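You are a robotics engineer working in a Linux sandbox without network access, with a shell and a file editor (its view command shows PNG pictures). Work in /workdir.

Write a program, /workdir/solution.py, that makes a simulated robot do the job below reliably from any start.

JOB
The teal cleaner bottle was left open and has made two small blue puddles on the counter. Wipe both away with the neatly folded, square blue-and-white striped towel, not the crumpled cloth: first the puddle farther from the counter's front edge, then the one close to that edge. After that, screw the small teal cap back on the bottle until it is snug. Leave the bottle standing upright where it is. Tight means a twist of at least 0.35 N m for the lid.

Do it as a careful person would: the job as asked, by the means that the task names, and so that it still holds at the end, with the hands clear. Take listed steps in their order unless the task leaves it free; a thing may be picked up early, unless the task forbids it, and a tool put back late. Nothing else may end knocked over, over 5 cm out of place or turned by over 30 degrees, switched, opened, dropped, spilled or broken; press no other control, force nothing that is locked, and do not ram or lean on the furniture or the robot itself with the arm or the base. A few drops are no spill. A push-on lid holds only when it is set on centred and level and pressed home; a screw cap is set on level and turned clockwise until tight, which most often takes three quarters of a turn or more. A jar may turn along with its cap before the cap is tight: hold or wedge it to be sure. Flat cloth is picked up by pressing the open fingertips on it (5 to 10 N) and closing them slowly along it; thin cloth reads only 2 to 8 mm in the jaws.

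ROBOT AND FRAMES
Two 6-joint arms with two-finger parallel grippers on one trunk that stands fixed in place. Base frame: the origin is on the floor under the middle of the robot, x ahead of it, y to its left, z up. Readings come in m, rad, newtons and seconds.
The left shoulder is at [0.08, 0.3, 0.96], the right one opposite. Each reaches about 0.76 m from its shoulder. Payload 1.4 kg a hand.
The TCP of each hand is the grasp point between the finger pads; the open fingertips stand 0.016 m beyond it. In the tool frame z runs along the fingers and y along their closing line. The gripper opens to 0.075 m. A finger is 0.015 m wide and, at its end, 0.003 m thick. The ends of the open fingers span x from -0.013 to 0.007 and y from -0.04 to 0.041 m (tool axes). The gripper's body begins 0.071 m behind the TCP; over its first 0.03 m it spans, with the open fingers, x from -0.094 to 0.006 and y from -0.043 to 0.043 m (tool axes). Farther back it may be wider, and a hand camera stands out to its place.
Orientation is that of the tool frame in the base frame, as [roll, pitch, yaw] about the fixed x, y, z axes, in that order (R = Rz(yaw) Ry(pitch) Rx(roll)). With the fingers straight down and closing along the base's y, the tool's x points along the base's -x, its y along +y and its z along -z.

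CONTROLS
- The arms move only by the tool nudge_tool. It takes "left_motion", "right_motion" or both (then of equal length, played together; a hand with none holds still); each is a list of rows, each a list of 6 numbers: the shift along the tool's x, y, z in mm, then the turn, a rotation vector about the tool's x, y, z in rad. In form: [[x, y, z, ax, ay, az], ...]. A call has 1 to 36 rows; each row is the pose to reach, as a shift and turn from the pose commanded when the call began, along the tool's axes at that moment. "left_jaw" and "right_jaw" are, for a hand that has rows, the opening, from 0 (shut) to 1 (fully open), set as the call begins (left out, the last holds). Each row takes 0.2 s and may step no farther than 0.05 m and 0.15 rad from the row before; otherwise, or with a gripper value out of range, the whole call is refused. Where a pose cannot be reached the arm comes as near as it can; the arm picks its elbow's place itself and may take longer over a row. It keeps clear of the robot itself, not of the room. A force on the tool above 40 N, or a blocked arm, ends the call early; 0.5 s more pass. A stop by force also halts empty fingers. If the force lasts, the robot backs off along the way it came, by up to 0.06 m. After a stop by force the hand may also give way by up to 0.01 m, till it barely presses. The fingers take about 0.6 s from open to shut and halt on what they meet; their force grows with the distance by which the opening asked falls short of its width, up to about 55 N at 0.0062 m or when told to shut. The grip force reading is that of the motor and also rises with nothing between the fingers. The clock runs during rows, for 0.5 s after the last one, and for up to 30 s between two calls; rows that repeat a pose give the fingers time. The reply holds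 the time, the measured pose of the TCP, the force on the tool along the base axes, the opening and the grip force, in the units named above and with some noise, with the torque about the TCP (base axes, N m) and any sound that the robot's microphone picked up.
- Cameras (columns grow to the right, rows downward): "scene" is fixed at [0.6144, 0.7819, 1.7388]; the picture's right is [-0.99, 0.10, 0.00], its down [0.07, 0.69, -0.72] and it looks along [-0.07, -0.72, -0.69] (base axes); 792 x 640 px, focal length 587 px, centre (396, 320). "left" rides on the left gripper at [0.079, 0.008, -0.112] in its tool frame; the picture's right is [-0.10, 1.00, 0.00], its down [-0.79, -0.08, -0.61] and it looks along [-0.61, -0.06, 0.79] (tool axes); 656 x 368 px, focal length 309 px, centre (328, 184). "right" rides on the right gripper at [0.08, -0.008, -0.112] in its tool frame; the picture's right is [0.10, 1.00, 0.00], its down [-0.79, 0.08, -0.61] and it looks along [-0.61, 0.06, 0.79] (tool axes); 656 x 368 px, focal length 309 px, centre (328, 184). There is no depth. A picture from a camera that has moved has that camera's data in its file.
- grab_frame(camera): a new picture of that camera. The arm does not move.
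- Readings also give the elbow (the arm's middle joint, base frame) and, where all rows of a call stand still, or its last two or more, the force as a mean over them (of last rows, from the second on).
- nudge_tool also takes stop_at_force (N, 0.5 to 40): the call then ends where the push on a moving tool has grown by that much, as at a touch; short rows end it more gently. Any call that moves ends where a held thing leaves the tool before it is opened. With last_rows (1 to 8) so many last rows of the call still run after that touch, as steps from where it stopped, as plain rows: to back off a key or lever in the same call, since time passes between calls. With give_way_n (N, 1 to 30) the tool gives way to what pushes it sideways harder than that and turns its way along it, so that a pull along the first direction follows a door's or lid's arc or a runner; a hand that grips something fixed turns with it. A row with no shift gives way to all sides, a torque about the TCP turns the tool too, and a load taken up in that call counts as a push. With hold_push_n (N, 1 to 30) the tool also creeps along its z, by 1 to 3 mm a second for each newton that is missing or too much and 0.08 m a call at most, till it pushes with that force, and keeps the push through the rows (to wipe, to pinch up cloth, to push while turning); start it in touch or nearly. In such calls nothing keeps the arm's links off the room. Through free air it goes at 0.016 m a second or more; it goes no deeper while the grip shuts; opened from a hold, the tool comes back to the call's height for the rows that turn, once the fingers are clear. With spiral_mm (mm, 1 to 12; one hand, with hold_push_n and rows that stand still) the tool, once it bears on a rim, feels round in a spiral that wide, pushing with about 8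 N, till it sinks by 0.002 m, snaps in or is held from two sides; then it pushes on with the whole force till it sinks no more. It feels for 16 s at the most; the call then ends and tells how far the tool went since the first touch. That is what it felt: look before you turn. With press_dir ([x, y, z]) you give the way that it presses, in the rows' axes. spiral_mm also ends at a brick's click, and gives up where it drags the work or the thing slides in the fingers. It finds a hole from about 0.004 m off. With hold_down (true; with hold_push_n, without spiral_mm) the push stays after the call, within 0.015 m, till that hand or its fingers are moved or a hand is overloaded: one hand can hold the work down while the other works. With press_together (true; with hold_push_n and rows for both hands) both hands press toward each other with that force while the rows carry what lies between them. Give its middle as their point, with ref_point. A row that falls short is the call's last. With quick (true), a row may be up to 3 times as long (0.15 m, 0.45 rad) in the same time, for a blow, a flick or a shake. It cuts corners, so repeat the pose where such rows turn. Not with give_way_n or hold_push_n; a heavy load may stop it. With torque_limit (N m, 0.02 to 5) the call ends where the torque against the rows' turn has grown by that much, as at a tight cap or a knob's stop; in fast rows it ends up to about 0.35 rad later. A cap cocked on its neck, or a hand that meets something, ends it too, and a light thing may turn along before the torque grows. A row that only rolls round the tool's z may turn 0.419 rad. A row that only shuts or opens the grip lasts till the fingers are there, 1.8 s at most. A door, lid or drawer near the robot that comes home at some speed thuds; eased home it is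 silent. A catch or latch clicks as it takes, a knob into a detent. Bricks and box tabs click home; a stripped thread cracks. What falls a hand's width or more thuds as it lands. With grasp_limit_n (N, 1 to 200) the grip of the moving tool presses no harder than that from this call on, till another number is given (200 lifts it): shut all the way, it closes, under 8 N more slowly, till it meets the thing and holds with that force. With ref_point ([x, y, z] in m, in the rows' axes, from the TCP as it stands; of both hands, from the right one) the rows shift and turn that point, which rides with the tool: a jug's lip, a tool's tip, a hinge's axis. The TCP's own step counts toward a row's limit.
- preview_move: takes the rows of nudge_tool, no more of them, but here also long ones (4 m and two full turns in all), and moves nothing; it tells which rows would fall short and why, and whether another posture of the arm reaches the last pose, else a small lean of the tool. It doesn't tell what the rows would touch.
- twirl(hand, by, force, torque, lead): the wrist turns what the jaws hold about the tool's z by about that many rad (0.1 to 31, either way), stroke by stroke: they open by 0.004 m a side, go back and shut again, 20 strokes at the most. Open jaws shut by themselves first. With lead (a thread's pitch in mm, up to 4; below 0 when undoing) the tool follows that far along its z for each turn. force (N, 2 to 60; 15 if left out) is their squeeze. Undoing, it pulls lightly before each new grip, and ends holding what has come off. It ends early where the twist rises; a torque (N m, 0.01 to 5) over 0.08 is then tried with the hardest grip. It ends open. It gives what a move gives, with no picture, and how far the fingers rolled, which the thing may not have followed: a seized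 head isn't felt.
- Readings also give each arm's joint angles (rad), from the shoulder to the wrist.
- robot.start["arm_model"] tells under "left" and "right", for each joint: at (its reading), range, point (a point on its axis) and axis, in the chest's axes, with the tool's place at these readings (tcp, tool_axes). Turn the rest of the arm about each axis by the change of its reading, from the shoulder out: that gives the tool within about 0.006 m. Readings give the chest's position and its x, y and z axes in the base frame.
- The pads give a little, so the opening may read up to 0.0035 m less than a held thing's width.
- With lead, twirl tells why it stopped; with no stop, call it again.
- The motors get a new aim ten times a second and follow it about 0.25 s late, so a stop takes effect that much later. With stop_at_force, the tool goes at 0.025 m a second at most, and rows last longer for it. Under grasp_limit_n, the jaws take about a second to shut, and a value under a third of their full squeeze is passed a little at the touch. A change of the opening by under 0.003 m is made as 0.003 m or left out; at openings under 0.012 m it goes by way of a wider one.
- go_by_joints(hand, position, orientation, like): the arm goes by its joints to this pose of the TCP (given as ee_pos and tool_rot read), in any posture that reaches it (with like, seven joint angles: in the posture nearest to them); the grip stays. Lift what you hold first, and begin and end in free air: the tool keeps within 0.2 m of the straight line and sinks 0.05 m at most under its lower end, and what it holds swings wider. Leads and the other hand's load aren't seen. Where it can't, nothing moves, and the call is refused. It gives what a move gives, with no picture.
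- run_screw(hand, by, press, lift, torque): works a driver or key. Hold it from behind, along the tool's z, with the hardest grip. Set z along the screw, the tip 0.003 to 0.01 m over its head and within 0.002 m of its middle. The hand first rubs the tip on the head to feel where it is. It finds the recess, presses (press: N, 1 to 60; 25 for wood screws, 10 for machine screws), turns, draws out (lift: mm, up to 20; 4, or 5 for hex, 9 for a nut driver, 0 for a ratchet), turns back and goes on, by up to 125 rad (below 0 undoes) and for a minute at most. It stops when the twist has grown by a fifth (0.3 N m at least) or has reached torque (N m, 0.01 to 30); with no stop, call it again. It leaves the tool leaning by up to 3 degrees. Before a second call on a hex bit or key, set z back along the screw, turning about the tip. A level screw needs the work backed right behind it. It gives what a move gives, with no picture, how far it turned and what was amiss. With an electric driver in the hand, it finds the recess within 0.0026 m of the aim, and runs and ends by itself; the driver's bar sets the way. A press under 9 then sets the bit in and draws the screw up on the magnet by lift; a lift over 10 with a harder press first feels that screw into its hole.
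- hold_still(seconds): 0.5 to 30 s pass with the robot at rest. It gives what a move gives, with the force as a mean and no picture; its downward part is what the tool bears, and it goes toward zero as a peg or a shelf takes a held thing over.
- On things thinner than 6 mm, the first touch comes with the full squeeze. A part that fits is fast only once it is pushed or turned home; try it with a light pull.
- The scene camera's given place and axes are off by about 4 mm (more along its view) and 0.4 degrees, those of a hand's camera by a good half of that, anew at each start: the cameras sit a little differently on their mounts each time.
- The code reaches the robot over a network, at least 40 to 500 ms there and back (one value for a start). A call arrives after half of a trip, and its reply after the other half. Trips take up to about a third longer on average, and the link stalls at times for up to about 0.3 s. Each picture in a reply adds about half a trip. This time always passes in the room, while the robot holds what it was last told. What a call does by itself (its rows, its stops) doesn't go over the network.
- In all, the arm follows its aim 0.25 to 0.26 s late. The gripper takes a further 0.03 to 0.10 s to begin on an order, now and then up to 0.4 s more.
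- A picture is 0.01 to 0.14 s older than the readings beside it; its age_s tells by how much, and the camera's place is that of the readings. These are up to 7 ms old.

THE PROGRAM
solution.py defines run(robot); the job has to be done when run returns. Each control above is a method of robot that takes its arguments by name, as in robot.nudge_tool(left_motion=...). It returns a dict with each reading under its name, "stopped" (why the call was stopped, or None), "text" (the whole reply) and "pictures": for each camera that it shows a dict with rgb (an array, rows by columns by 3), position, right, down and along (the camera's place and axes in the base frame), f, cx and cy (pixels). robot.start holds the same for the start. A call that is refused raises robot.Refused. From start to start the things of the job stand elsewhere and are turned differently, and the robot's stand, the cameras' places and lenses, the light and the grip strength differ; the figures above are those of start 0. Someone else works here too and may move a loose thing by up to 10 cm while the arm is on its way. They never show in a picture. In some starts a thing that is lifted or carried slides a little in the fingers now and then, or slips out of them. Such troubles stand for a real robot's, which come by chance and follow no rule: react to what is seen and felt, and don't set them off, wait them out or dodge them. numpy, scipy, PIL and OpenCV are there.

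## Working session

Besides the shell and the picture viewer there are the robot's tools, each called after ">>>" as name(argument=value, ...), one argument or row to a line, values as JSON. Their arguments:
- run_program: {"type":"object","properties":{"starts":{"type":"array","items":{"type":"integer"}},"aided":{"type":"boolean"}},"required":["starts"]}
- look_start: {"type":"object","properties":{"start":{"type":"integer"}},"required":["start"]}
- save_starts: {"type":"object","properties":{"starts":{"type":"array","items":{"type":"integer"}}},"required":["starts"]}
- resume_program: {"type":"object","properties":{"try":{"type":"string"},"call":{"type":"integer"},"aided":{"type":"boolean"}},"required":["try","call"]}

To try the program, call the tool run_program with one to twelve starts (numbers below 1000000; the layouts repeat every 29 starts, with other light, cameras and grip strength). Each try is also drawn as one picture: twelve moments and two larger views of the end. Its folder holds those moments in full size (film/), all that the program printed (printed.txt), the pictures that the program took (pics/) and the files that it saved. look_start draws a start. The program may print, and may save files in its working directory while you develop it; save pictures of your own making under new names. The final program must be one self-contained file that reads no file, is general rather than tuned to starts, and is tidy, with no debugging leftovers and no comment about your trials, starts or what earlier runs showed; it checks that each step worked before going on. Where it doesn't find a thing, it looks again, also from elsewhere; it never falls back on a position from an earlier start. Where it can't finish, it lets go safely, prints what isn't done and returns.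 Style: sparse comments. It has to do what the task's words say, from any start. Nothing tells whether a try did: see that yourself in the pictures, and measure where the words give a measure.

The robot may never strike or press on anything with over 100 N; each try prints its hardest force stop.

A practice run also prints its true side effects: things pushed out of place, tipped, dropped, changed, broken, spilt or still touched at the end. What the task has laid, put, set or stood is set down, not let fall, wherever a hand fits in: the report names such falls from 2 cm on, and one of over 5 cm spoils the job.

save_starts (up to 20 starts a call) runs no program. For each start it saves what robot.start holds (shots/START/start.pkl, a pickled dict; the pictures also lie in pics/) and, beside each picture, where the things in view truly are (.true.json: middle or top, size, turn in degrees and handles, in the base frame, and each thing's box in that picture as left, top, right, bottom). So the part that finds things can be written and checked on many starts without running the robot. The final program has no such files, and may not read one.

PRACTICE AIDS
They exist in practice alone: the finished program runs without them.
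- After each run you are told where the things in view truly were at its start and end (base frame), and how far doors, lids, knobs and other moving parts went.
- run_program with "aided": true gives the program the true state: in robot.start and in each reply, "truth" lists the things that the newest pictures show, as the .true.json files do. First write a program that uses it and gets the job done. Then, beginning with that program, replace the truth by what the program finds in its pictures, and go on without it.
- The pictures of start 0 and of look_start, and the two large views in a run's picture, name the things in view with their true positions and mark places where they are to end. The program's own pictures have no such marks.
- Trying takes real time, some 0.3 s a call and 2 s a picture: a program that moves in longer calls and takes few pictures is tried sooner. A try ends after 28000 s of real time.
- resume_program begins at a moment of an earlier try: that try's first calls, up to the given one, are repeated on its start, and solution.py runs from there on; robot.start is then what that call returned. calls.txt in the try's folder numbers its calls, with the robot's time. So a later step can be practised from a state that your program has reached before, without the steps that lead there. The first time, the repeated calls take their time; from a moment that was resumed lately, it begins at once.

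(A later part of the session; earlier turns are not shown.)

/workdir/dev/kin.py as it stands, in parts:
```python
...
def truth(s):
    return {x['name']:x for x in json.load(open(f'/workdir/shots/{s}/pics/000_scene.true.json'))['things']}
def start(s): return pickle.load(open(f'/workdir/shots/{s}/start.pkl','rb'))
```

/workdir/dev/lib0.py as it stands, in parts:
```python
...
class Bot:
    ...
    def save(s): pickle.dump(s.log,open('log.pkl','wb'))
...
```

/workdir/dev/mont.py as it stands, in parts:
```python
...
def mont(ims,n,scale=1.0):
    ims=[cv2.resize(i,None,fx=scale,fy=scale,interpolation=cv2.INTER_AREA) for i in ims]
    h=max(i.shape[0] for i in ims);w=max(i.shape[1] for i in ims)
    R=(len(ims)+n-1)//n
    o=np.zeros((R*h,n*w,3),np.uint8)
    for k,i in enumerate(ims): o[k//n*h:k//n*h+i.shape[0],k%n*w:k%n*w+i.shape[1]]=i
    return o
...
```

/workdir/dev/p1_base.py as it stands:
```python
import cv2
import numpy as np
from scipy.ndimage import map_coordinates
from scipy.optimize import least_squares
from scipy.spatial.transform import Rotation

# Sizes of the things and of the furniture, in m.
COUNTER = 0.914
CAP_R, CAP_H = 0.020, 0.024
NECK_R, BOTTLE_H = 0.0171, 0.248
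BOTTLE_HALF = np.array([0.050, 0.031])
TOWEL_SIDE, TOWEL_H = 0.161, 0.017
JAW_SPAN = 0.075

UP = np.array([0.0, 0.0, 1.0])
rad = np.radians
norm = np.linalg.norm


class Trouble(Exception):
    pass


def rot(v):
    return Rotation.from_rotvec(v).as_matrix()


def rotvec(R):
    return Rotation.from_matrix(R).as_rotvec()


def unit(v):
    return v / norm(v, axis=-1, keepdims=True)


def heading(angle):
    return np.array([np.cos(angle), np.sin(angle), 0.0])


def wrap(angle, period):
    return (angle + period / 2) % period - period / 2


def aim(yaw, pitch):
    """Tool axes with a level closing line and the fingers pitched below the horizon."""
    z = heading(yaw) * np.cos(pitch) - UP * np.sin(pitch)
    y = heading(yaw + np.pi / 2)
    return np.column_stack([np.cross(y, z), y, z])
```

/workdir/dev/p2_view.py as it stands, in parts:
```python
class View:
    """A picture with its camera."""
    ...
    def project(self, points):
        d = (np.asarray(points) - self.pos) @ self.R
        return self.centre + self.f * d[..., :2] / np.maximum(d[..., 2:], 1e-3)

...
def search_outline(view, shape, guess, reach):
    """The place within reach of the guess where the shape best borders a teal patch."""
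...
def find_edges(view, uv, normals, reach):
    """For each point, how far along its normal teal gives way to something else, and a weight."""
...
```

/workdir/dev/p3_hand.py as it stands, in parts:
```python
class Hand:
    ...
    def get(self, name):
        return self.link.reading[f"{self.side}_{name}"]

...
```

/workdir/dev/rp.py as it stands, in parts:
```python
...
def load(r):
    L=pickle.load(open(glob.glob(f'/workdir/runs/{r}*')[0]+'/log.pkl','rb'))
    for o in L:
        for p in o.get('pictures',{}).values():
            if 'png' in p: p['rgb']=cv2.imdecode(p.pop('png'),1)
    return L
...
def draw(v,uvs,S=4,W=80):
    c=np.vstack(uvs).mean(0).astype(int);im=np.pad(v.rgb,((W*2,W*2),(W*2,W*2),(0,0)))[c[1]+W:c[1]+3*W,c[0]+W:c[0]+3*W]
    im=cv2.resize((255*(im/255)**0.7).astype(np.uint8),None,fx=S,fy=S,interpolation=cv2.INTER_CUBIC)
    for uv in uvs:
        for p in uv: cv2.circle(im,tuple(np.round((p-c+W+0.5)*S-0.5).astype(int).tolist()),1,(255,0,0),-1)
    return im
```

>>> resume_program(
  try="009_start5",
  call=76,
  aided=true,
)

```text
start 5: the program ran to its end; ended at 168 s after 66 calls; force stops 0; side effects: folded tea towel was laid on the spill, not wiped over it; picture: runs/011_start5/film.png
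truly, at the start (base frame, m): folded tea towel middle [0.68, 0.3, 0.922], turned -90.0 degrees; cleaner bottle middle [0.564, -0.193, 1.038], turned 2.0 degrees; lid middle [0.55, -0.08, 0.926], turned -90.0 degrees; utensil drawer middle [0.688, 0.228, 0.727], slid to 0.0 (shut 0.0, open 0.42); towel drawer middle [0.687, -0.44, 0.725], slid to 0.0 (shut 0.0, open 0.42); dish cloth middle [0.702, 0.532, 0.927], its own corners [[0.622, 0.569, 0.915], [0.635, 0.51, 0.916], [0.769, 0.43, 0.915], [0.778, 0.639, 0.915]], 53% lying open; mug middle [0.805, -0.38, 0.961], turned -120.0 degrees
truly, at the end (base frame, m): folded tea towel middle [0.68, 0.3, 0.922], turned -90.0 degrees; cleaner bottle middle [0.561, -0.194, 1.038], turned 1.0 degrees; lid middle [0.561, -0.194, 1.156], turned -169.0 degrees; utensil drawer middle [0.688, 0.228, 0.727], slid to 0.0 (shut 0.0, open 0.42); dish cloth middle [0.702, 0.532, 0.927], its own corners [[0.622, 0.569, 0.915], [0.635, 0.51, 0.916], [0.769, 0.43, 0.915], [0.778, 0.639, 0.915]], 53% lying open; mug middle [0.805, -0.38, 0.961], turned -120.0 degrees
truly, parts that move: utensil drawer slides from 0 (shut) to 420 (open) mm: 0 at the start, 0 to 0 on the way, 0 at the end; towel drawer slides from 0 (shut) to 420 (open) mm: 0 at the start, 0 to 0 on the way, 0 at the end
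45.9] 40.54402320411916 3.6344406217802123 [-5.4, -2.0, -6.1] | B [0.575, -0.074, 1.082] 59.0 5 C [0.564, -0.078, 1.2] -110.0 5
<29> down 5.6 [-1.2  0.5 44.3] 3.338665447814245 [0.0, 1.4, -1.2] | B [0.576, -0.073, 1.081] 59.0 6 C [0.565, -0.077, 1.198] -109.0 6
<31> down 3.9499999999999997 [ 0.   0.2 27.2] 5.654061684482434 [-0.7, -0.1, -2.3] | B [0.572, -0.075, 1.063] 59.0 3 C [0.566, -0.077, 1.181] -110.0 3
<33> down 2.3 [-0.2  0.4  9.7] 8.43230841716635 [-1.7, -1.4, -4.2] | B [0.567, -0.078, 1.046] 59.0 0 C [0.566, -0.078, 1.164] -110.0 0
<35> down 0.6500000000000004 [ 0.1 -0.   1.3] 9.763051608950889 [-1.3, -0.2, -2.4] | B [0.564, -0.079, 1.039] 59.0 1 C [0.566, -0.078, 1.157] -110.0 1
<37> down -1.0 [-0.4 -0.1  0.6] 9.894422448498311 [-2.0, -0.9, -1.3] | B [0.564, -0.079, 1.039] 59.0 1 C [0.566, -0.078, 1.156] -110.0 1
  <42> STOP stopped in row 3 (right hand): the arm was blocked; the commanded pose is now the measured one
<44> carry [  4.3 109.4  41.6] 35.77636981317174 3.851484574678002 [6.0, 1.9, 0.3] | B [0.581, -0.089, 1.077] 54.0 5 C [0.571, -0.09, 1.195] -116.0 5
  <45> STOP stopped in row 4 (right hand): the arm was blocked; the commanded pose is now the measured one
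<46> carry [ 1.8 64.6  4.7] 15.662249683827277 10.292699996463172 [0.1, 0.2, -0.9] | B [0.563, -0.135, 1.042] 33.0 2 C [0.567, -0.133, 1.159] -136.0 2
<48> carry [ 2.4 20.5 46.2] -6.241974649298468 2.0821911818486627 [-1.2, -2.1, -6.3] | B [0.58, -0.171, 1.082] 10.0 6 C [0.567, -0.175, 1.199] -159.0 6
<50> carry [-1.6 -1.2 52.6] -15.56787680040128 2.182226394517017 [-2.6, -3.5, -3.0] | B [0.577, -0.191, 1.089] 1.0 7 C [0.563, -0.196, 1.206] -169.0 7
<52> down 5.6 [ 0.  -0.7 49.8] 2.004103616223586 [0.9, 0.1, -1.5] | B [0.579, -0.19, 1.087] 0.0 7 C [0.565, -0.195, 1.204] -169.0 7
<54> down 3.9499999999999997 [ 2.   0.1 36.4] 3.996725165127943 [-1.1, -0.3, -3.6] | B [0.576, -0.19, 1.073] 0.0 5 C [0.567, -0.194, 1.19] -169.0 5
<56> down 2.3 [ 0.9 -0.2 24. ] 6.151835305750058 [-1.5, -1.5, -3.5] | B [0.57, -0.192, 1.06] 1.0 2 C [0.566, -0.194, 1.178] -169.0 2
<58> down 0.6500000000000004 [ 1.3  0.2 11.5] 7.894481053177495 [0.3, 0.0, -2.5] | B [0.567, -0.193, 1.048] 1.0 0 C [0.566, -0.194, 1.166] -169.0 0
<60> down -1.0 [1.  0.5 1.5] 9.195113351551068 [0.6, -0.8, -1.1] | B [0.563, -0.194, 1.039] 1.0 1 C [0.566, -0.194, 1.157] -169.0 1
<63> open | B [0.561, -0.194, 1.038] 1.0 0 C [0.561, -0.194, 1.156] -169.0 0
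<66> end | B [0.561, -0.194, 1.038] 1.0 0 C [0.561, -0.194, 1.156] -169.0 0
```

```bash
cd /workdir/dev; cat ../runs/011_start5/printed.txt; python3 - <<'E'
from kin import *
np.set_printoptions(precision=2,suppress=True)
for s in range(0,40):
    p=start(s)['pictures']['scene'];print(s,np.array(p['position']),np.array(p['along']),round(p['f']),p['rgb'].shape)
E
```

```text
<3> lift 0.7 [-0.6  0.6  0.4] 9.850793402046367 [1.3, 0.4, 0.5] [-0.07, -0.03, -0.03] 0.0378 | B [0.565, -0.191, 1.038] -4.0 0 C [0.565, -0.192, 1.156] -172.0 0
<5> lift 1.4 [-0.5  0.3  0.9] 9.787459160642204 [-0.5, -0.4, -2.3] [-0.03, -0.1, -0.02] 0.0378 | B [0.565, -0.191, 1.038] -4.0 0 C [0.565, -0.192, 1.156] -172.0 0
<7> lift 2.0999999999999996 [-0.7  0.3  1.3] 9.837315751131642 [-1.5, -0.1, -3.0] [-0.09, -0.12, -0.05] 0.0378 | B [0.565, -0.191, 1.038] -4.0 0 C [0.565, -0.192, 1.156] -172.0 0
<9> lift 2.8 [-0.7  0.4  1.7] 9.722281512122583 [-0.4, -0.4, -3.3] [-0.03, -0.06, -0.02] 0.0378 | B [0.564, -0.191, 1.038] -4.0 0 C [0.565, -0.192, 1.156] -172.0 0
<11> lift 3.5 [-0.4 -0.4  2. ] 9.608379933461752 [-1.2, 0.5, -4.5] [0.02, -0.04, 0.02] 0.0378 | B [0.564, -0.191, 1.038] -4.0 0 C [0.565, -0.192, 1.156] -172.0 0
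<13> lift 4.199999999999999 [-0.2 -0.7  2.3] 9.591157837175782 [-3.9, -0.8, -5.7] [0.04, -0.07, -0.02] 0.0378 | B [0.564, -0.191, 1.038] -4.0 1 C [0.565, -0.192, 1.156] -172.0 1
<15> lift 4.8999999999999995 [0.5 0.3 4.8] 9.138159734915293 [-0.9, -0.8, -5.6] [0.02, -0.05, 0.03] 0.0378 | B [0.566, -0.191, 1.04] -4.0 0 C [0.566, -0.192, 1.158] -172.0 0
<17> lift 5.6 [0.8 0.1 6.1] 8.931470471301969 [-1.3, -0.7, -5.5] [-0.04, 0.02, 0.01] 0.0378 | B [0.567, -0.19, 1.041] -4.0 1 C [0.566, -0.191, 1.159] -172.0 1
<19> lift 6.3 [2.1 0.5 9.7] 8.198902557289395 [2.1, 0.8, -3.3] [-0.02, 0.06, 0.02] 0.0378 | B [0.57, -0.188, 1.045] -4.0 2 C [0.568, -0.191, 1.162] -172.0 2
<21> carry [ 2.9 14.5 17.4] -15.853346096935978 8.543837715503765 [1.7, 0.4, -4.3] | B [0.569, -0.176, 1.052] 2.0 1 C [0.568, -0.178, 1.17] -166.0 1
  <22> STOP stopped in row 4 (right hand): the arm was blocked; the commanded pose is now the measured one
<23> carry [ 0.6 57.4  2. ] 6.326950691194832 11.269934340825237 [-0.9, -0.2, -1.2] | B [0.561, -0.139, 1.039] 25.0 2 C [0.565, -0.138, 1.157] -144.0 2
<25> carry [ -2.9 100.7  48.8] 30.508737982439733 2.868183649498324 [-6.1, -0.9, -7.5] | B [0.573, -0.091, 1.085] 49.0 6 C [0.562, -0.096, 1.202] -120.0 6
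<27> carry [ -1.8 119.8  45.9] 40.54402320411916 3.6344406217802123 [-5.4, -2.0, -6.1] | B [0.575, -0.074, 1.082] 59.0 5 C [0.564, -0.078, 1.2] -110.0 5
<29> down 5.6 [-1.2  0.5 44.3] 3.338665447814245 [0.0, 1.4, -1.2] | B [0.576, -0.073, 1.081] 59.0 6 C [0.565, -0.077, 1.198] -109.0 6
<31> down 3.9499999999999997 [ 0.   0.2 27.2] 5.654061684482434 [-0.7, -0.1, -2.3] | B [0.572, -0.075, 1.063] 59.0 3 C [0.566, -0.077, 1.181] -110.0 3
<33> down 2.3 [-0.2  0.4  9.7] 8.43230841716635 [-1.7, -1.4, -4.2] | B [0.567, -0.078, 1.046] 59.0 0 C [0.566, -0.078, 1.164] -110.0 0
<35> down 0.6500000000000004 [ 0.1 -0.   1.3] 9.763051608950889 [-1.3, -0.2, -2.4] | B [0.564, -0.079, 1.039] 59.0 1 C [0.566, -0.078, 1.157] -110.0 1
<37> down -1.0 [-0.4 -0.1  0.6] 9.894422448498311 [-2.0, -0.9, -1.3] | B [0.564, -0.079, 1.039] 59.0 1 C [0.566, -0.078, 1.156] -110.0 1
  <42> STOP stopped in row 3 (right hand): the arm was blocked; the commanded pose is now the measured one
<44> carry [  4.3 109.4  41.6] 35.77636981317174 3.851484574678002 [6.0, 1.9, 0.3] | B [0.581, -0.089, 1.077] 54.0 5 C [0.571, -0.09, 1.195] -116.0 5
  <45> STOP stopped in row 4 (right hand): the arm was blocked; the commanded pose is now the measured one
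<46> carry [ 1.8 64.6  4.7] 15.662249683827277 10.292699996463172 [0.1, 0.2, -0.9] | B [0.563, -0.135, 1.042] 33.0 2 C [0.567, -0.133, 1.159] -136.0 2
<48> carry [ 2.4 20.5 46.2] -6.241974649298468 2.0821911818486627 [-1.2, -2.1, -6.3] | B [0.58, -0.171, 1.082] 10.0 6 C [0.567, -0.175, 1.199] -159.0 6
<50> carry [-1.6 -1.2 52.6] -15.56787680040128 2.182226394517017 [-2.6, -3.5, -3.0] | B [0.577, -0.191, 1.089] 1.0 7 C [0.563, -0.196, 1.206] -169.0 7
<52> down 5.6 [ 0.  -0.7 49.8] 2.004103616223586 [0.9, 0.1, -1.5] | B [0.579, -0.19, 1.087] 0.0 7 C [0.565, -0.195, 1.204] -169.0 7
<54> down 3.9499999999999997 [ 2.   0.1 36.4] 3.996725165127943 [-1.1, -0.3, -3.6] | B [0.576, -0.19, 1.073] 0.0 5 C [0.567, -0.194, 1.19] -169.0 5
<56> down 2.3 [ 0.9 -0.2 24. ] 6.151835305750058 [-1.5, -1.5, -3.5] | B [0.57, -0.192, 1.06] 1.0 2 C [0.566, -0.194, 1.178] -169.0 2
<58> down 0.6500000000000004 [ 1.3  0.2 11.5] 7.894481053177495 [0.3, 0.0, -2.5] | B [0.567, -0.193, 1.048] 1.0 0 C [0.566, -0.194, 1.166] -169.0 0
<60> down -1.0 [1.  0.5 1.5] 9.195113351551068 [0.6, -0.8, -1.1] | B [0.563, -0.194, 1.039] 1.0 1 C [0.566, -0.194, 1.157] -169.0 1
<63> open | B [0.561, -0.194, 1.038] 1.0 0 C [0.561, -0.194, 1.156] -169.0 0
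<66> end | B [0.561, -0.194, 1.038] 1.0 0 C [0.561, -0.194, 1.156] -169.0 0
0 [0.61 0.78 1.74] [-0.07 -0.72 -0.69] 587 (640, 792, 3)
1 [ 0.15 -0.63  1.61] [ 0.4   0.66 -0.64] 660 (640, 792, 3)
2 [ 0.25 -0.52  1.8 ] [ 0.23  0.55 -0.8 ] 657 (640, 792, 3)
3 [ 0.31 -0.78  1.73] [ 0.09  0.79 -0.61] 879 (640, 792, 3)
4 [ 0.05 -0.66  1.76] [ 0.35  0.56 -0.75] 663 (640, 792, 3)
5 [1.13 0.05 1.83] [-0.65 -0.01 -0.76] 720 (640, 792, 3)
6 [ 0.06 -0.58  1.61] [ 0.51  0.6  -0.61] 639 (640, 792, 3)
7 [ 0.52 -0.75  1.66] [-0.09  0.77 -0.64] 853 (640, 792, 3)
8 [ 0.06 -0.74  1.7 ] [ 0.33  0.65 -0.69] 692 (640, 792, 3)
9 [ 0.67 -0.57  1.8 ] [-0.17  0.65 -0.74] 879 (640, 792, 3)
10 [ 0.85 -0.49  1.82] [-0.35  0.57 -0.74] 879 (640, 792, 3)
11 [ 0.09 -0.47  1.81] [ 0.44  0.41 -0.8 ] 676 (640, 792, 3)
12 [ 1.05 -0.51  1.64] [-0.6   0.53 -0.6 ] 780 (640, 792, 3)
13 [0.26 0.75 1.72] [ 0.35 -0.7  -0.62] 621 (640, 792, 3)
14 [ 0.62 -0.71  1.71] [-0.21  0.71 -0.67] 879 (640, 792, 3)
15 [ 0.23 -0.57  1.74] [ 0.26  0.61 -0.75] 664 (640, 792, 3)
16 [0.96 0.12 1.86] [-0.58 -0.18 -0.79] 728 (640, 792, 3)
17 [0.27 0.54 1.82] [ 0.31 -0.6  -0.74] 615 (640, 792, 3)
18 [ 0.64 -0.67  1.69] [-0.18  0.74 -0.65] 879 (640, 792, 3)
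19 [0.65 0.83 1.6 ] [-0.1  -0.83 -0.55] 593 (640, 792, 3)
20 [0.63 0.55 1.86] [-0.16 -0.59 -0.79] 613 (640, 792, 3)
21 [ 0.08 -0.62  1.63] [ 0.49  0.59 -0.64] 723 (640, 792, 3)
22 [ 0.34 -0.71  1.62] [ 0.22  0.72 -0.66] 702 (640, 792, 3)
23 [ 0.8  -0.44  1.86] [-0.33  0.47 -0.82] 862 (640, 792, 3)
24 [ 0.34 -0.64  1.71] [ 0.2   0.73 -0.65] 879 (640, 792, 3)
25 [ 0.79 -0.48  1.88] [-0.35  0.46 -0.82] 787 (640, 792, 3)
26 [ 0.24 -0.65  1.65] [ 0.31  0.67 -0.68] 675 (640, 792, 3)
27 [ 0.13 -0.51  1.74] [ 0.42  0.52 -0.75] 681 (640, 792, 3)
28 [ 0.15 -0.5   1.76] [ 0.34  0.56 -0.76] 651 (640, 792, 3)
29 [ 0.21 -0.43  1.86] [ 0.24  0.49 -0.84] 637 (640, 792, 3)
30 [1.11 0.15 1.86] [-0.6  -0.13 -0.79] 716 (640, 792, 3)
31 [ 0.91 -0.68  2.1 ] [-0.34  0.55 -0.76] 879 (640, 792, 3)
32 [ 0.15 -0.58  1.88] [ 0.26  0.61 -0.75] 879 (640, 792, 3)
33 [ 0.95 -0.    1.89] [-0.55 -0.06 -0.84] 830 (640, 792, 3)
34 [ 0.62 -0.52  1.85] [-0.18  0.58 -0.8 ] 879 (640, 792, 3)
35 [ 0.79 -0.62  1.7 ] [-0.29  0.67 -0.68] 879 (640, 792, 3)
36 [ 0.16 -0.58  1.74] [ 0.36  0.56 -0.75] 647 (640, 792, 3)
37 [ 0.37 -0.73  1.8 ] [ 0.04  0.71 -0.7 ] 879 (640, 792, 3)
38 [ 0.88 -0.34  1.9 ] [-0.35  0.39 -0.85] 858 (640, 792, 3)
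39 [0.11 0.73 1.65] [ 0.46 -0.68 -0.57] 664 (640, 792, 3)
```

```bash
cd /workdir/dev; cat mont.py; cat > t3.py <<'E'
from rp import *
L=load('010');ims=[]
for i in(3,7,9,12,15,20): 
    o=[L[j]['pictures']['left']['rgb'] for j in range(i-1,i+1) if 'left' in L[j].get('pictures',{})]
    ims.append(o[0][::-1,::-1])
Image.fromarray(mont(ims,3)).save('v.png')
from kin import start,truth
ims=[]
for s in range(24):
    S=start(s);v=View(S['pictures']['scene']);b=np.array(truth(s)['cleaner bottle']['centre']);c=v.project(b).astype(int)
    im=np.pad(v.rgb,((200,200),(200,200),(0,0)))[c[1]+200-130:c[1]+200+130,c[0]+200-100:c[0]+200+100]
    ims.append(cv2.resize(im,None,fx=1.2,fy=1.2))
Image.fromarray(mont(ims,8)).save('v1.png')
E
python3 t3.py
```

```text
import pickle,sys,numpy as np,cv2
from PIL import Image
def mont(ims,n,scale=1.0):
    ims=[cv2.resize(i,None,fx=scale,fy=scale,interpolation=cv2.INTER_AREA) for i in ims]
    h=max(i.shape[0] for i in ims);w=max(i.shape[1] for i in ims)
    R=(len(ims)+n-1)//n
    o=np.zeros((R*h,n*w,3),np.uint8)
    for k,i in enumerate(ims): o[k//n*h:k//n*h+i.shape[0],k%n*w:k%n*w+i.shape[1]]=i
    return o
if __name__=='__main__':
    for a in range(0,30,6):
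        ims=[]
        for s in range(a,a+6):
            d=pickle.load(open(f'shots/{s}/start.pkl','rb'))
            im=d['pictures']['scene']['rgb'].copy()
            cv2.putText(im,str(s),(10,30),0,1,(255,0,0),2)
            ims.append(im)
        Image.fromarray(mont(ims,3,0.8)).save(f'dev/m{a}.png')
```

View /workdir/dev/v.png

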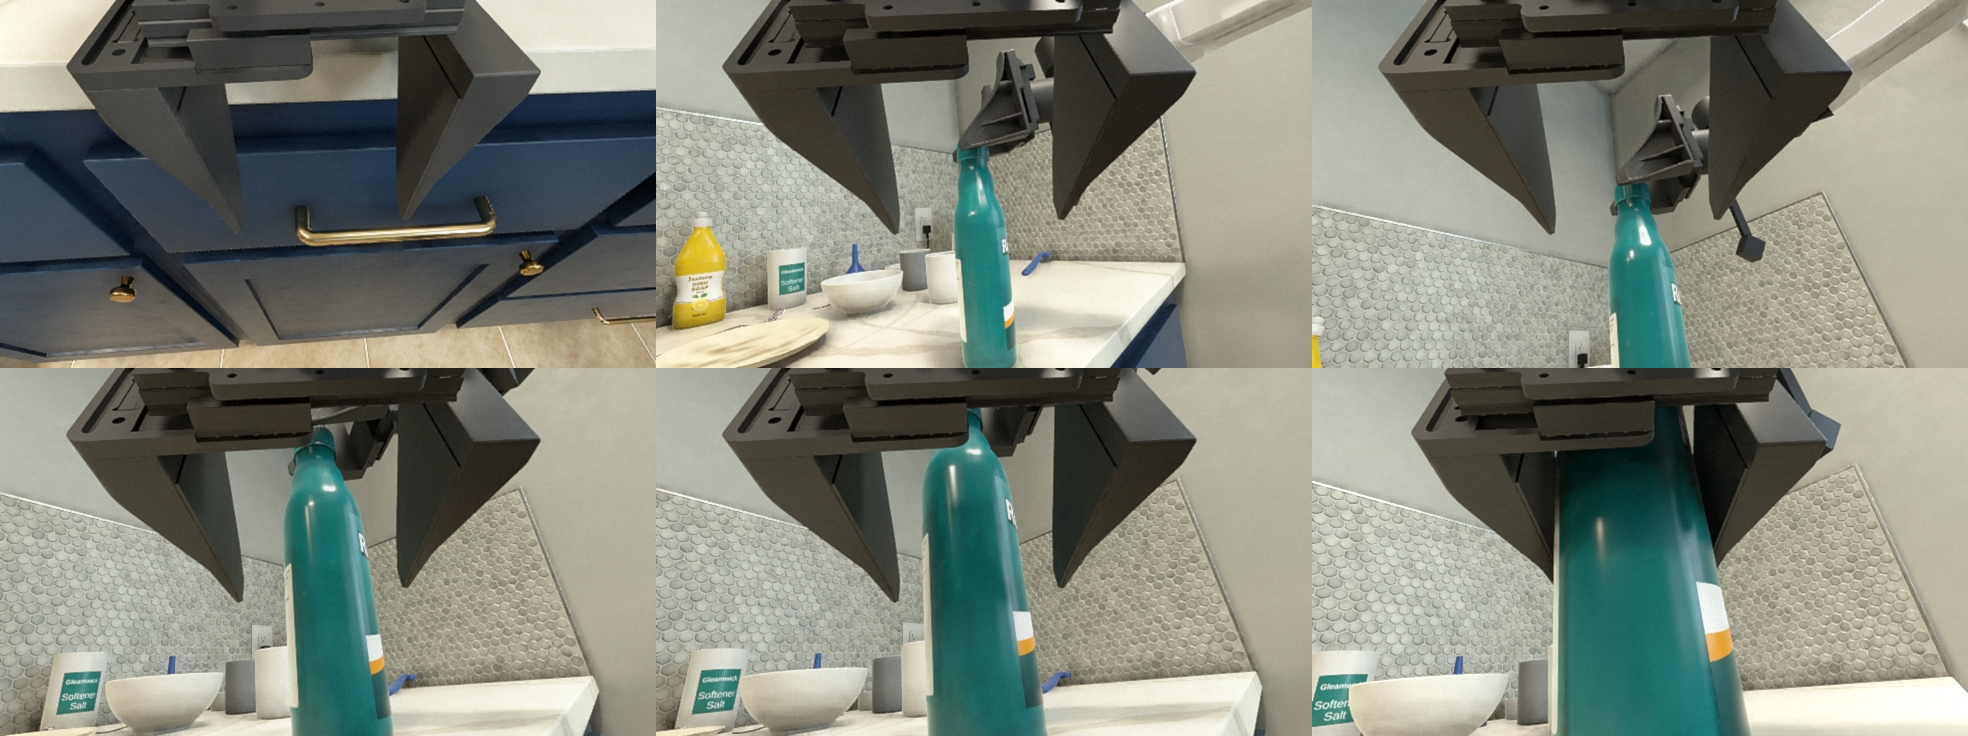

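View /workdir/dev/v1.png

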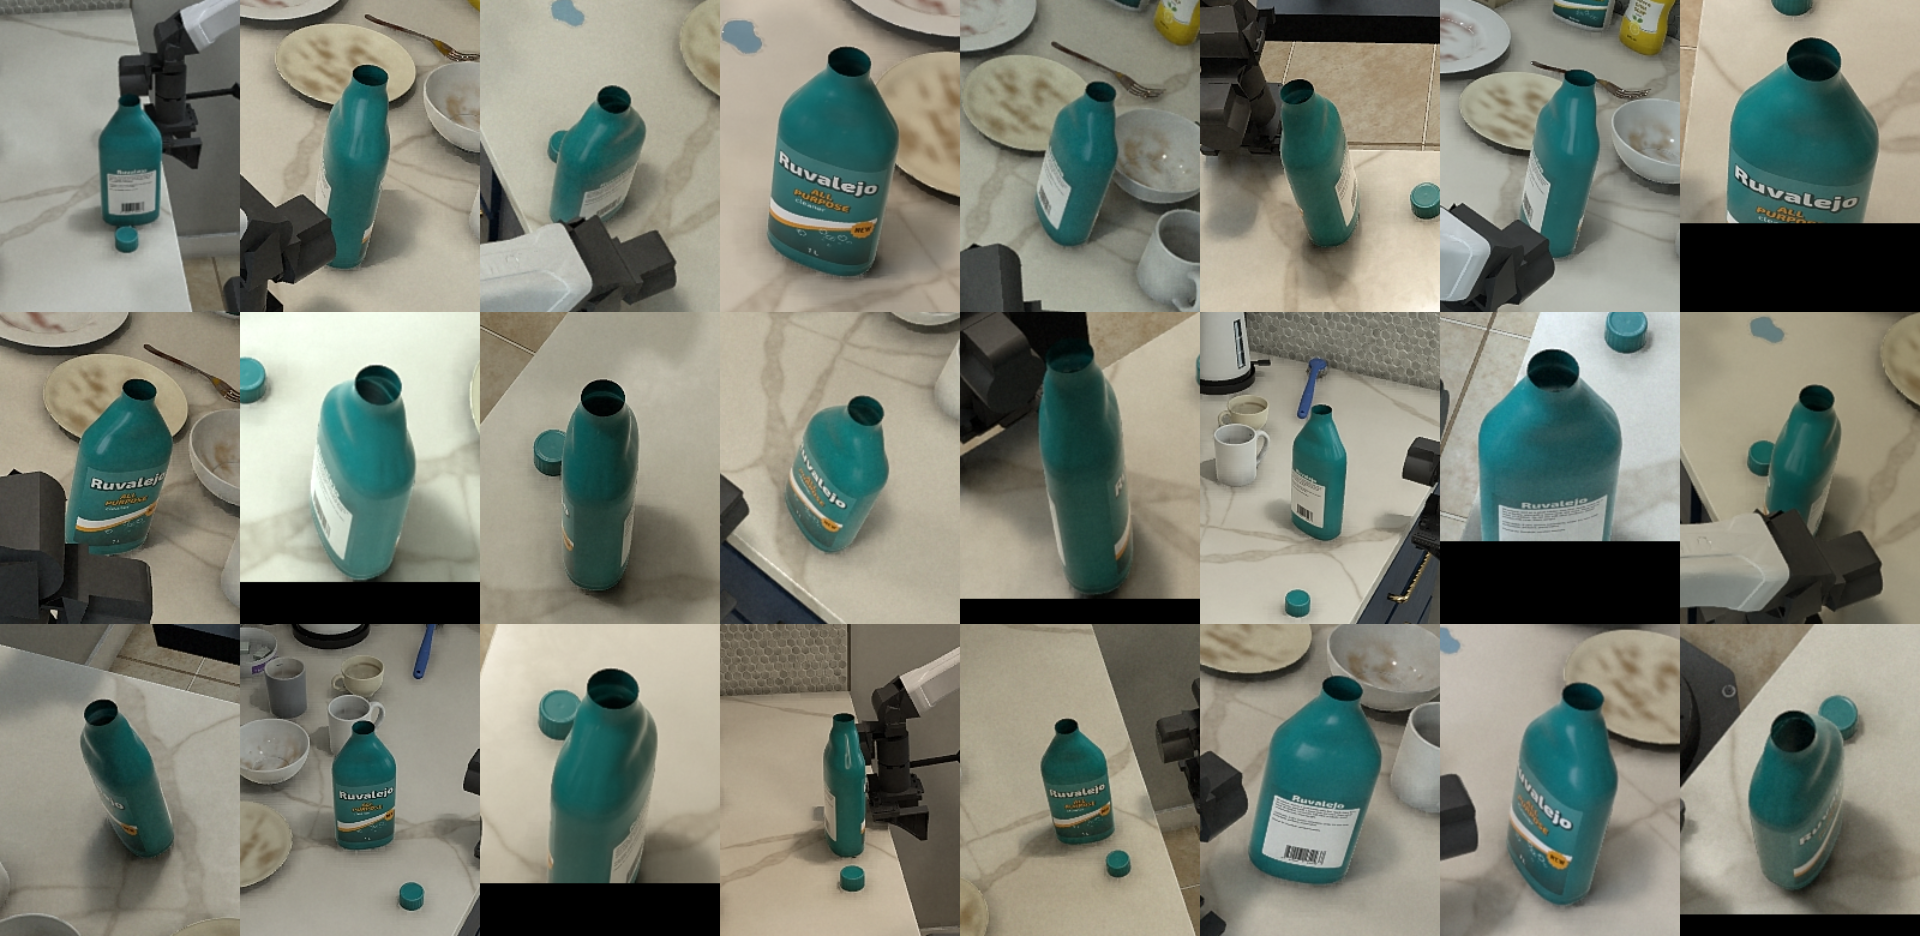

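```bash
cd /workdir/dev; cat > bfit.py <<'E'
from rp import *
from kin import start,truth
Z=np.array([0,0.003,0.008,0.08,0.15,0.165,0.178,0.19,0.2,0.21,0.22,0.228,0.235])
A=np.array([45,48.5,50,50,50,49,45,38,31,25,20,17.6,17.1])*1e-3
Bb=np.array([26,29.5,31,31,31,30.5,29,26,24,21,18.5,17.3,17.1])*1e-3
N=np.array([2.6,2.6,2.6,2.6,2.6,2.6,2.5,2.4,2.3,2.2,2.1,2,2])
def mesh(A,Bb,N,Z=Z):
    z=np.unique(np.r_[Z,np.arange(0.014,0.235,0.008)].round(4))
    a,b,n=[np.interp(z,Z,t)[:,None] for t in(A,Bb,N)]
    ph=np.linspace(0,2*np.pi,64,endpoint=False);c,s=np.cos(ph),np.sin(ph)
    r=(np.abs(c)**n+np.abs(s)**n)**(-1/n)
    V=np.stack([a*r*c,b*r*s,z[:,None]+0*r],-1)
    V=np.concatenate([V[:1]*[0.95,0.95,1],V,V[-1:]*[0.97,0.97,1]])
    n=np.cross(np.roll(V,-1,1)-np.roll(V,1,1),np.gradient(V,axis=0))
    return V,unit(n)
def contour(view,x,V,Nn):
    R=rot(UP*x[3]);cam=(view.pos-x[:3])@R
    d=np.sum((cam-V)*Nn,-1);out=[]
    K,J=d.shape
    k,j=np.nonzero(d*np.roll(d,-1,1)<0);out.append((k,j,k,(j+1)%J))
    k,j=np.nonzero(d[:-1]*d[1:]<0);out.append((k,j,k+1,j))
    k,j,k2,j2=np.concatenate(out,1);t=(d[k,j]/(d[k,j]-d[k2,j2]))[:,None]
    f=lambda M:M[k,j]*(1-t)+M[k2,j2]*t
    P=f(V);keep=~((np.abs(P[:,0])<0.034)&(P[:,2]>0.012)&(P[:,2]<0.115))
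    return (lambda M:f(M)[keep])
def place(view,x,P,Nn):
    R=rot(UP*x[3]);W=x[:3]+P@R.T;uv=view.project(W);return uv,unit(view.project(W+1e-4*Nn@R.T)-uv)
if __name__=='__main__':
    data=[]
    for s in range(40):
        b=truth(s)['cleaner bottle'];data.append([View(start(s)['pictures']['scene']),np.r_[b['centre'][:2],0.914,rad(b['yaw'])]])
    X=[d[1].copy() for d in data]
    V,Nn=mesh(A,Bb,N)
    for i,(v,x0) in enumerate(data):
        f=contour(v,x0,V,Nn);sc,p=search_outline(v,lambda p:place(v,np.r_[p,x0[3]],f(V),f(Nn)),x0[:3],0.02);X[i][:3]=p
    p0=np.r_[A,Bb,N];p=p0.copy();m=len(Z)
    for it in range(6):
        V,Nn=mesh(p[:m],p[m:2*m],p[2*m:]);obs=[]
        for i,(v,x0) in enumerate(data):
            f=contour(v,X[i],V,Nn);P,n3=f(V),f(Nn)
            uv,n=place(v,X[i],P,n3);sh,w=find_edges(v,uv,n,5 if it<3 else 3);E=uv+sh[:,None]*n
            res=lambda y:np.r_[w*np.sum((place(v,np.r_[y,x0[3]],P,n3)[0]-E)*n,1)/0.5,(y-x0[:3])/0.003]
            X[i][:3]=least_squares(res,X[i][:3],loss='soft_l1').x
            obs.append((v,X[i],f,n3,E,n,w))
        def res(p):
            V,_=mesh(p[:m],p[m:2*m],p[2*m:])
            r=[w*np.sum((place(v,x,f(V),n3)[0]-E)*n,1)/0.5 for v,x,f,n3,E,n,w in obs]
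            return np.concatenate(r+[(p-p0)/np.r_[[0.003]*(2*m),[0.2]*m],np.diff(p[2*m:])/0.05])
        o=least_squares(res,p,loss='soft_l1',x_scale=np.r_[[0.003]*(2*m),[0.2]*m],max_nfev=8);p=o.x
        print(it,o.cost,np.median(np.abs(o.fun[o.fun!=0])))
    print(np.c_[Z*1e3,p[:m]*1e3,p[m:2*m]*1e3,p[2*m:]].round(2))
    D=np.array(X)-np.array([d[1] for d in data]);print(D.mean(0),D.std(0))
    np.save('bottle.npy',p)
    ims=[]
    for v,x,f,n3,E,n,w in obs[:12]: ims.append(draw(v,[place(v,x,f(V),n3)[0]],2,115))
    Image.fromarray(mont(ims,4)).save('v.png')
E
time python3 bfit.py
```

```text
0 4129.9539638702045 0.7375705966903378
1 4770.62879498436 0.7107517848339412
2 4923.763656565339 0.6831638835929748
3 3485.1573955707436 0.629456213775199
4 3199.4770210747347 0.5849447764215352
5 3057.750626876914 0.559222834181303
[[  0.    45.95  27.67   2.58]
 [  3.    48.47  29.79   2.58]
 [  8.    48.73  29.7    3.02]
 [ 80.    49.66  25.9    3.05]
 [150.    49.8   29.09   2.93]
 [165.    48.25  29.63   2.64]
 [178.    41.55  25.83   2.53]
 [190.    34.63  23.49   2.31]
 [200.    28.79  22.68   2.23]
 [210.    22.95  20.65   2.09]
 [220.    18.73  17.31   2.05]
 [228.    16.77  16.45   2.02]
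 [235.    16.84  16.98   2.  ]]
[ 0.0002  0.001  -0.0036  0.    ] [0.0072 0.0058 0.0067 0.    ]
real	0m11.081s
user	0m14.616s
sys	0m0.509s
```

View /workdir/dev/v.png

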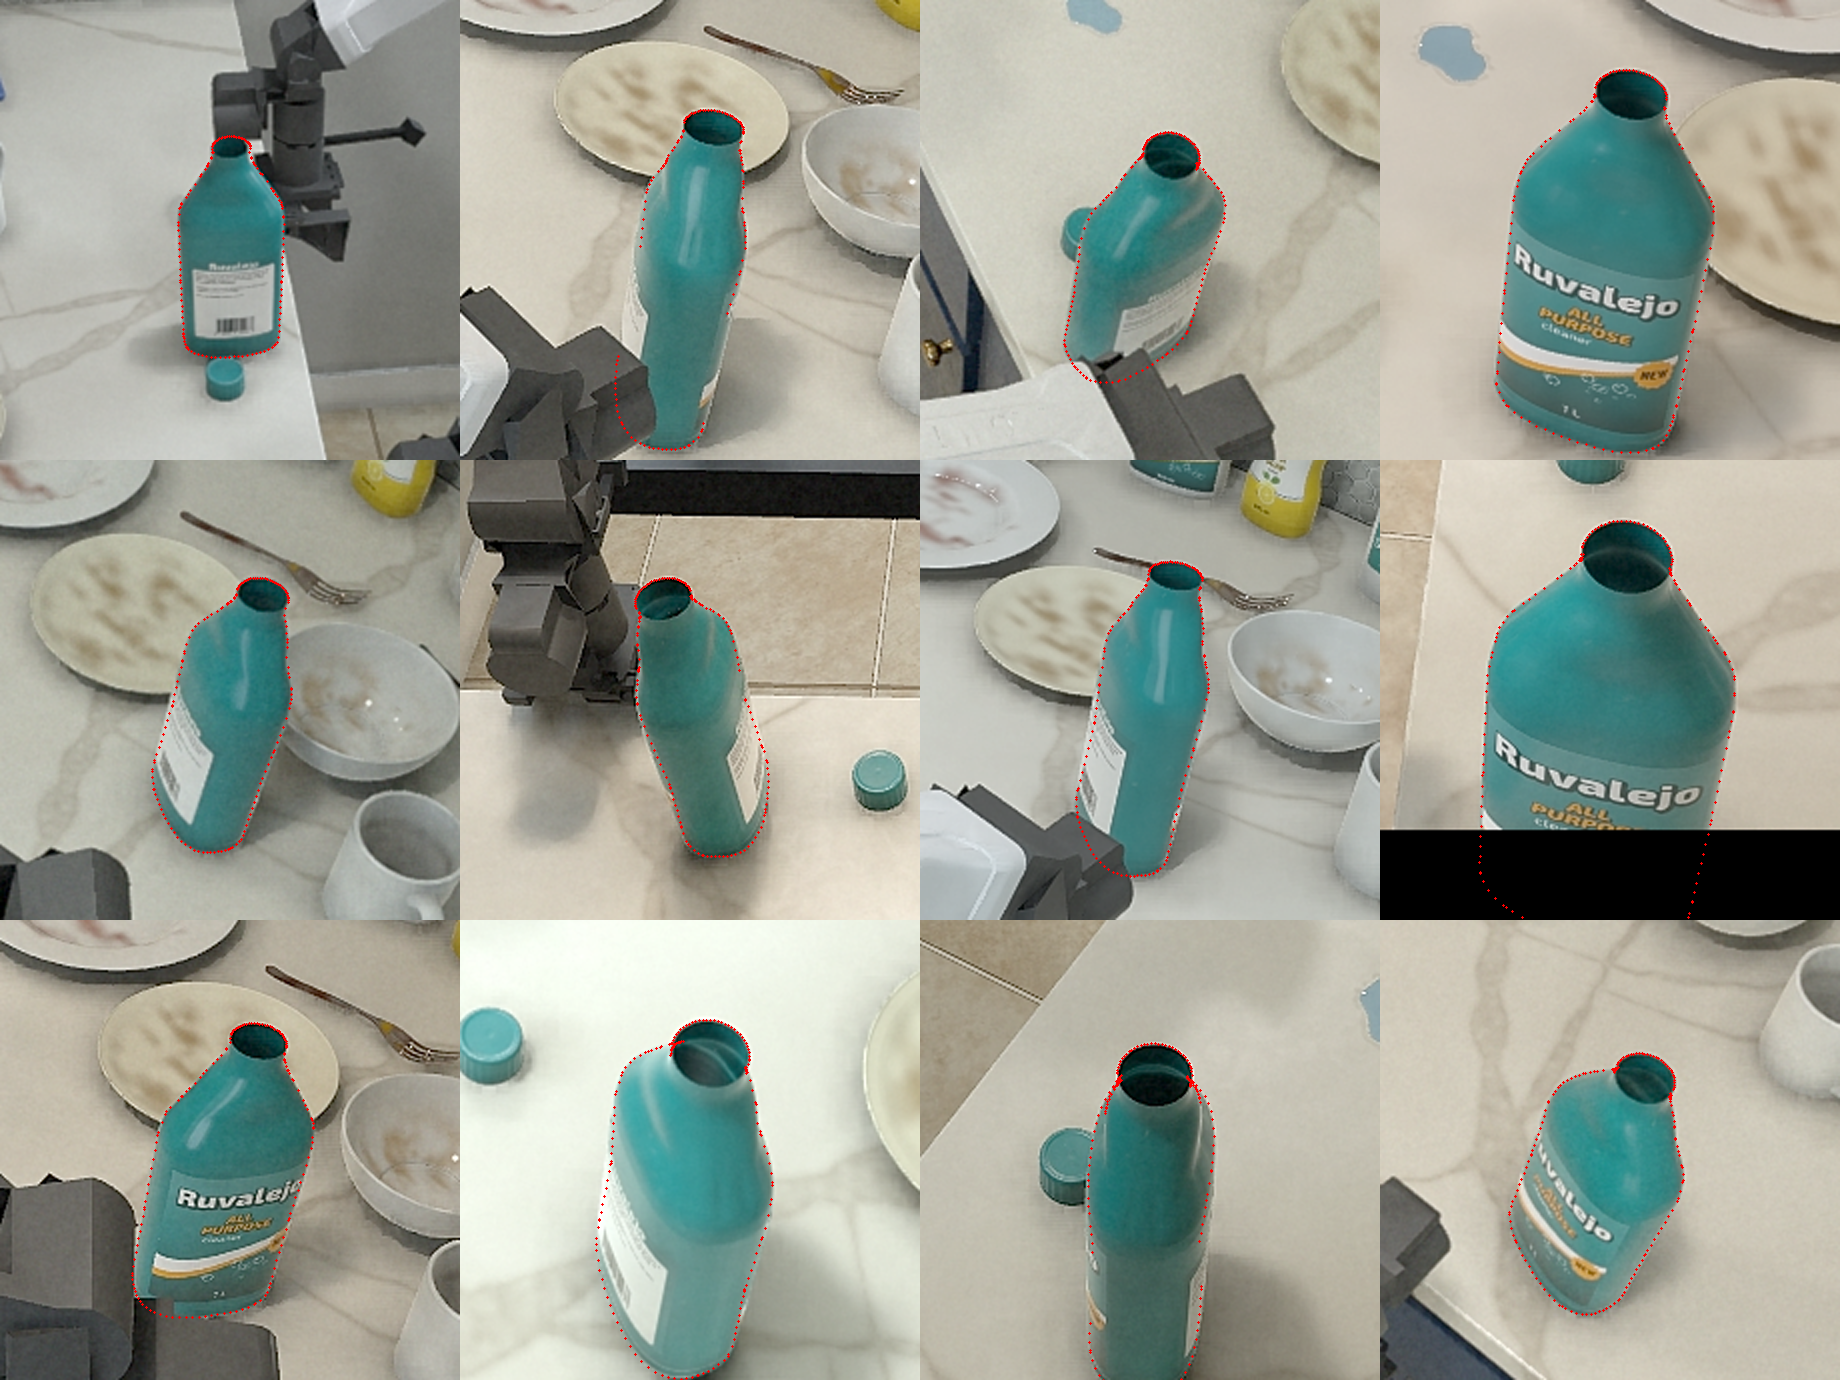

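```bash
cd /workdir/dev; cat > t4.py <<'E'
from rp import *
from kin import start,truth
def ortho(v,z,x0=0.2,x1=0.9,y0=-0.45,y1=0.7,res=0.002):
    X,Y=np.meshgrid(np.arange(x1,x0,-res),np.arange(y1,y0,-res),indexing='ij')
    uv=v.project(np.stack([X,Y,X*0+z],-1)).astype(np.float32)
    return cv2.remap(v.rgb,uv[...,0],uv[...,1],cv2.INTER_LINEAR)
import sys
a=int(sys.argv[1])
ims=[]
for s in range(a,a+20):
    im=ortho(View(start(s)['pictures']['scene']),0.914);cv2.putText(im,str(s),(5,25),0,0.8,(255,0,0),2);ims.append(im)
Image.fromarray(mont(ims,4,0.85)).save('v.png')
E
python3 t4.py 0
```

```text
(no output)
```

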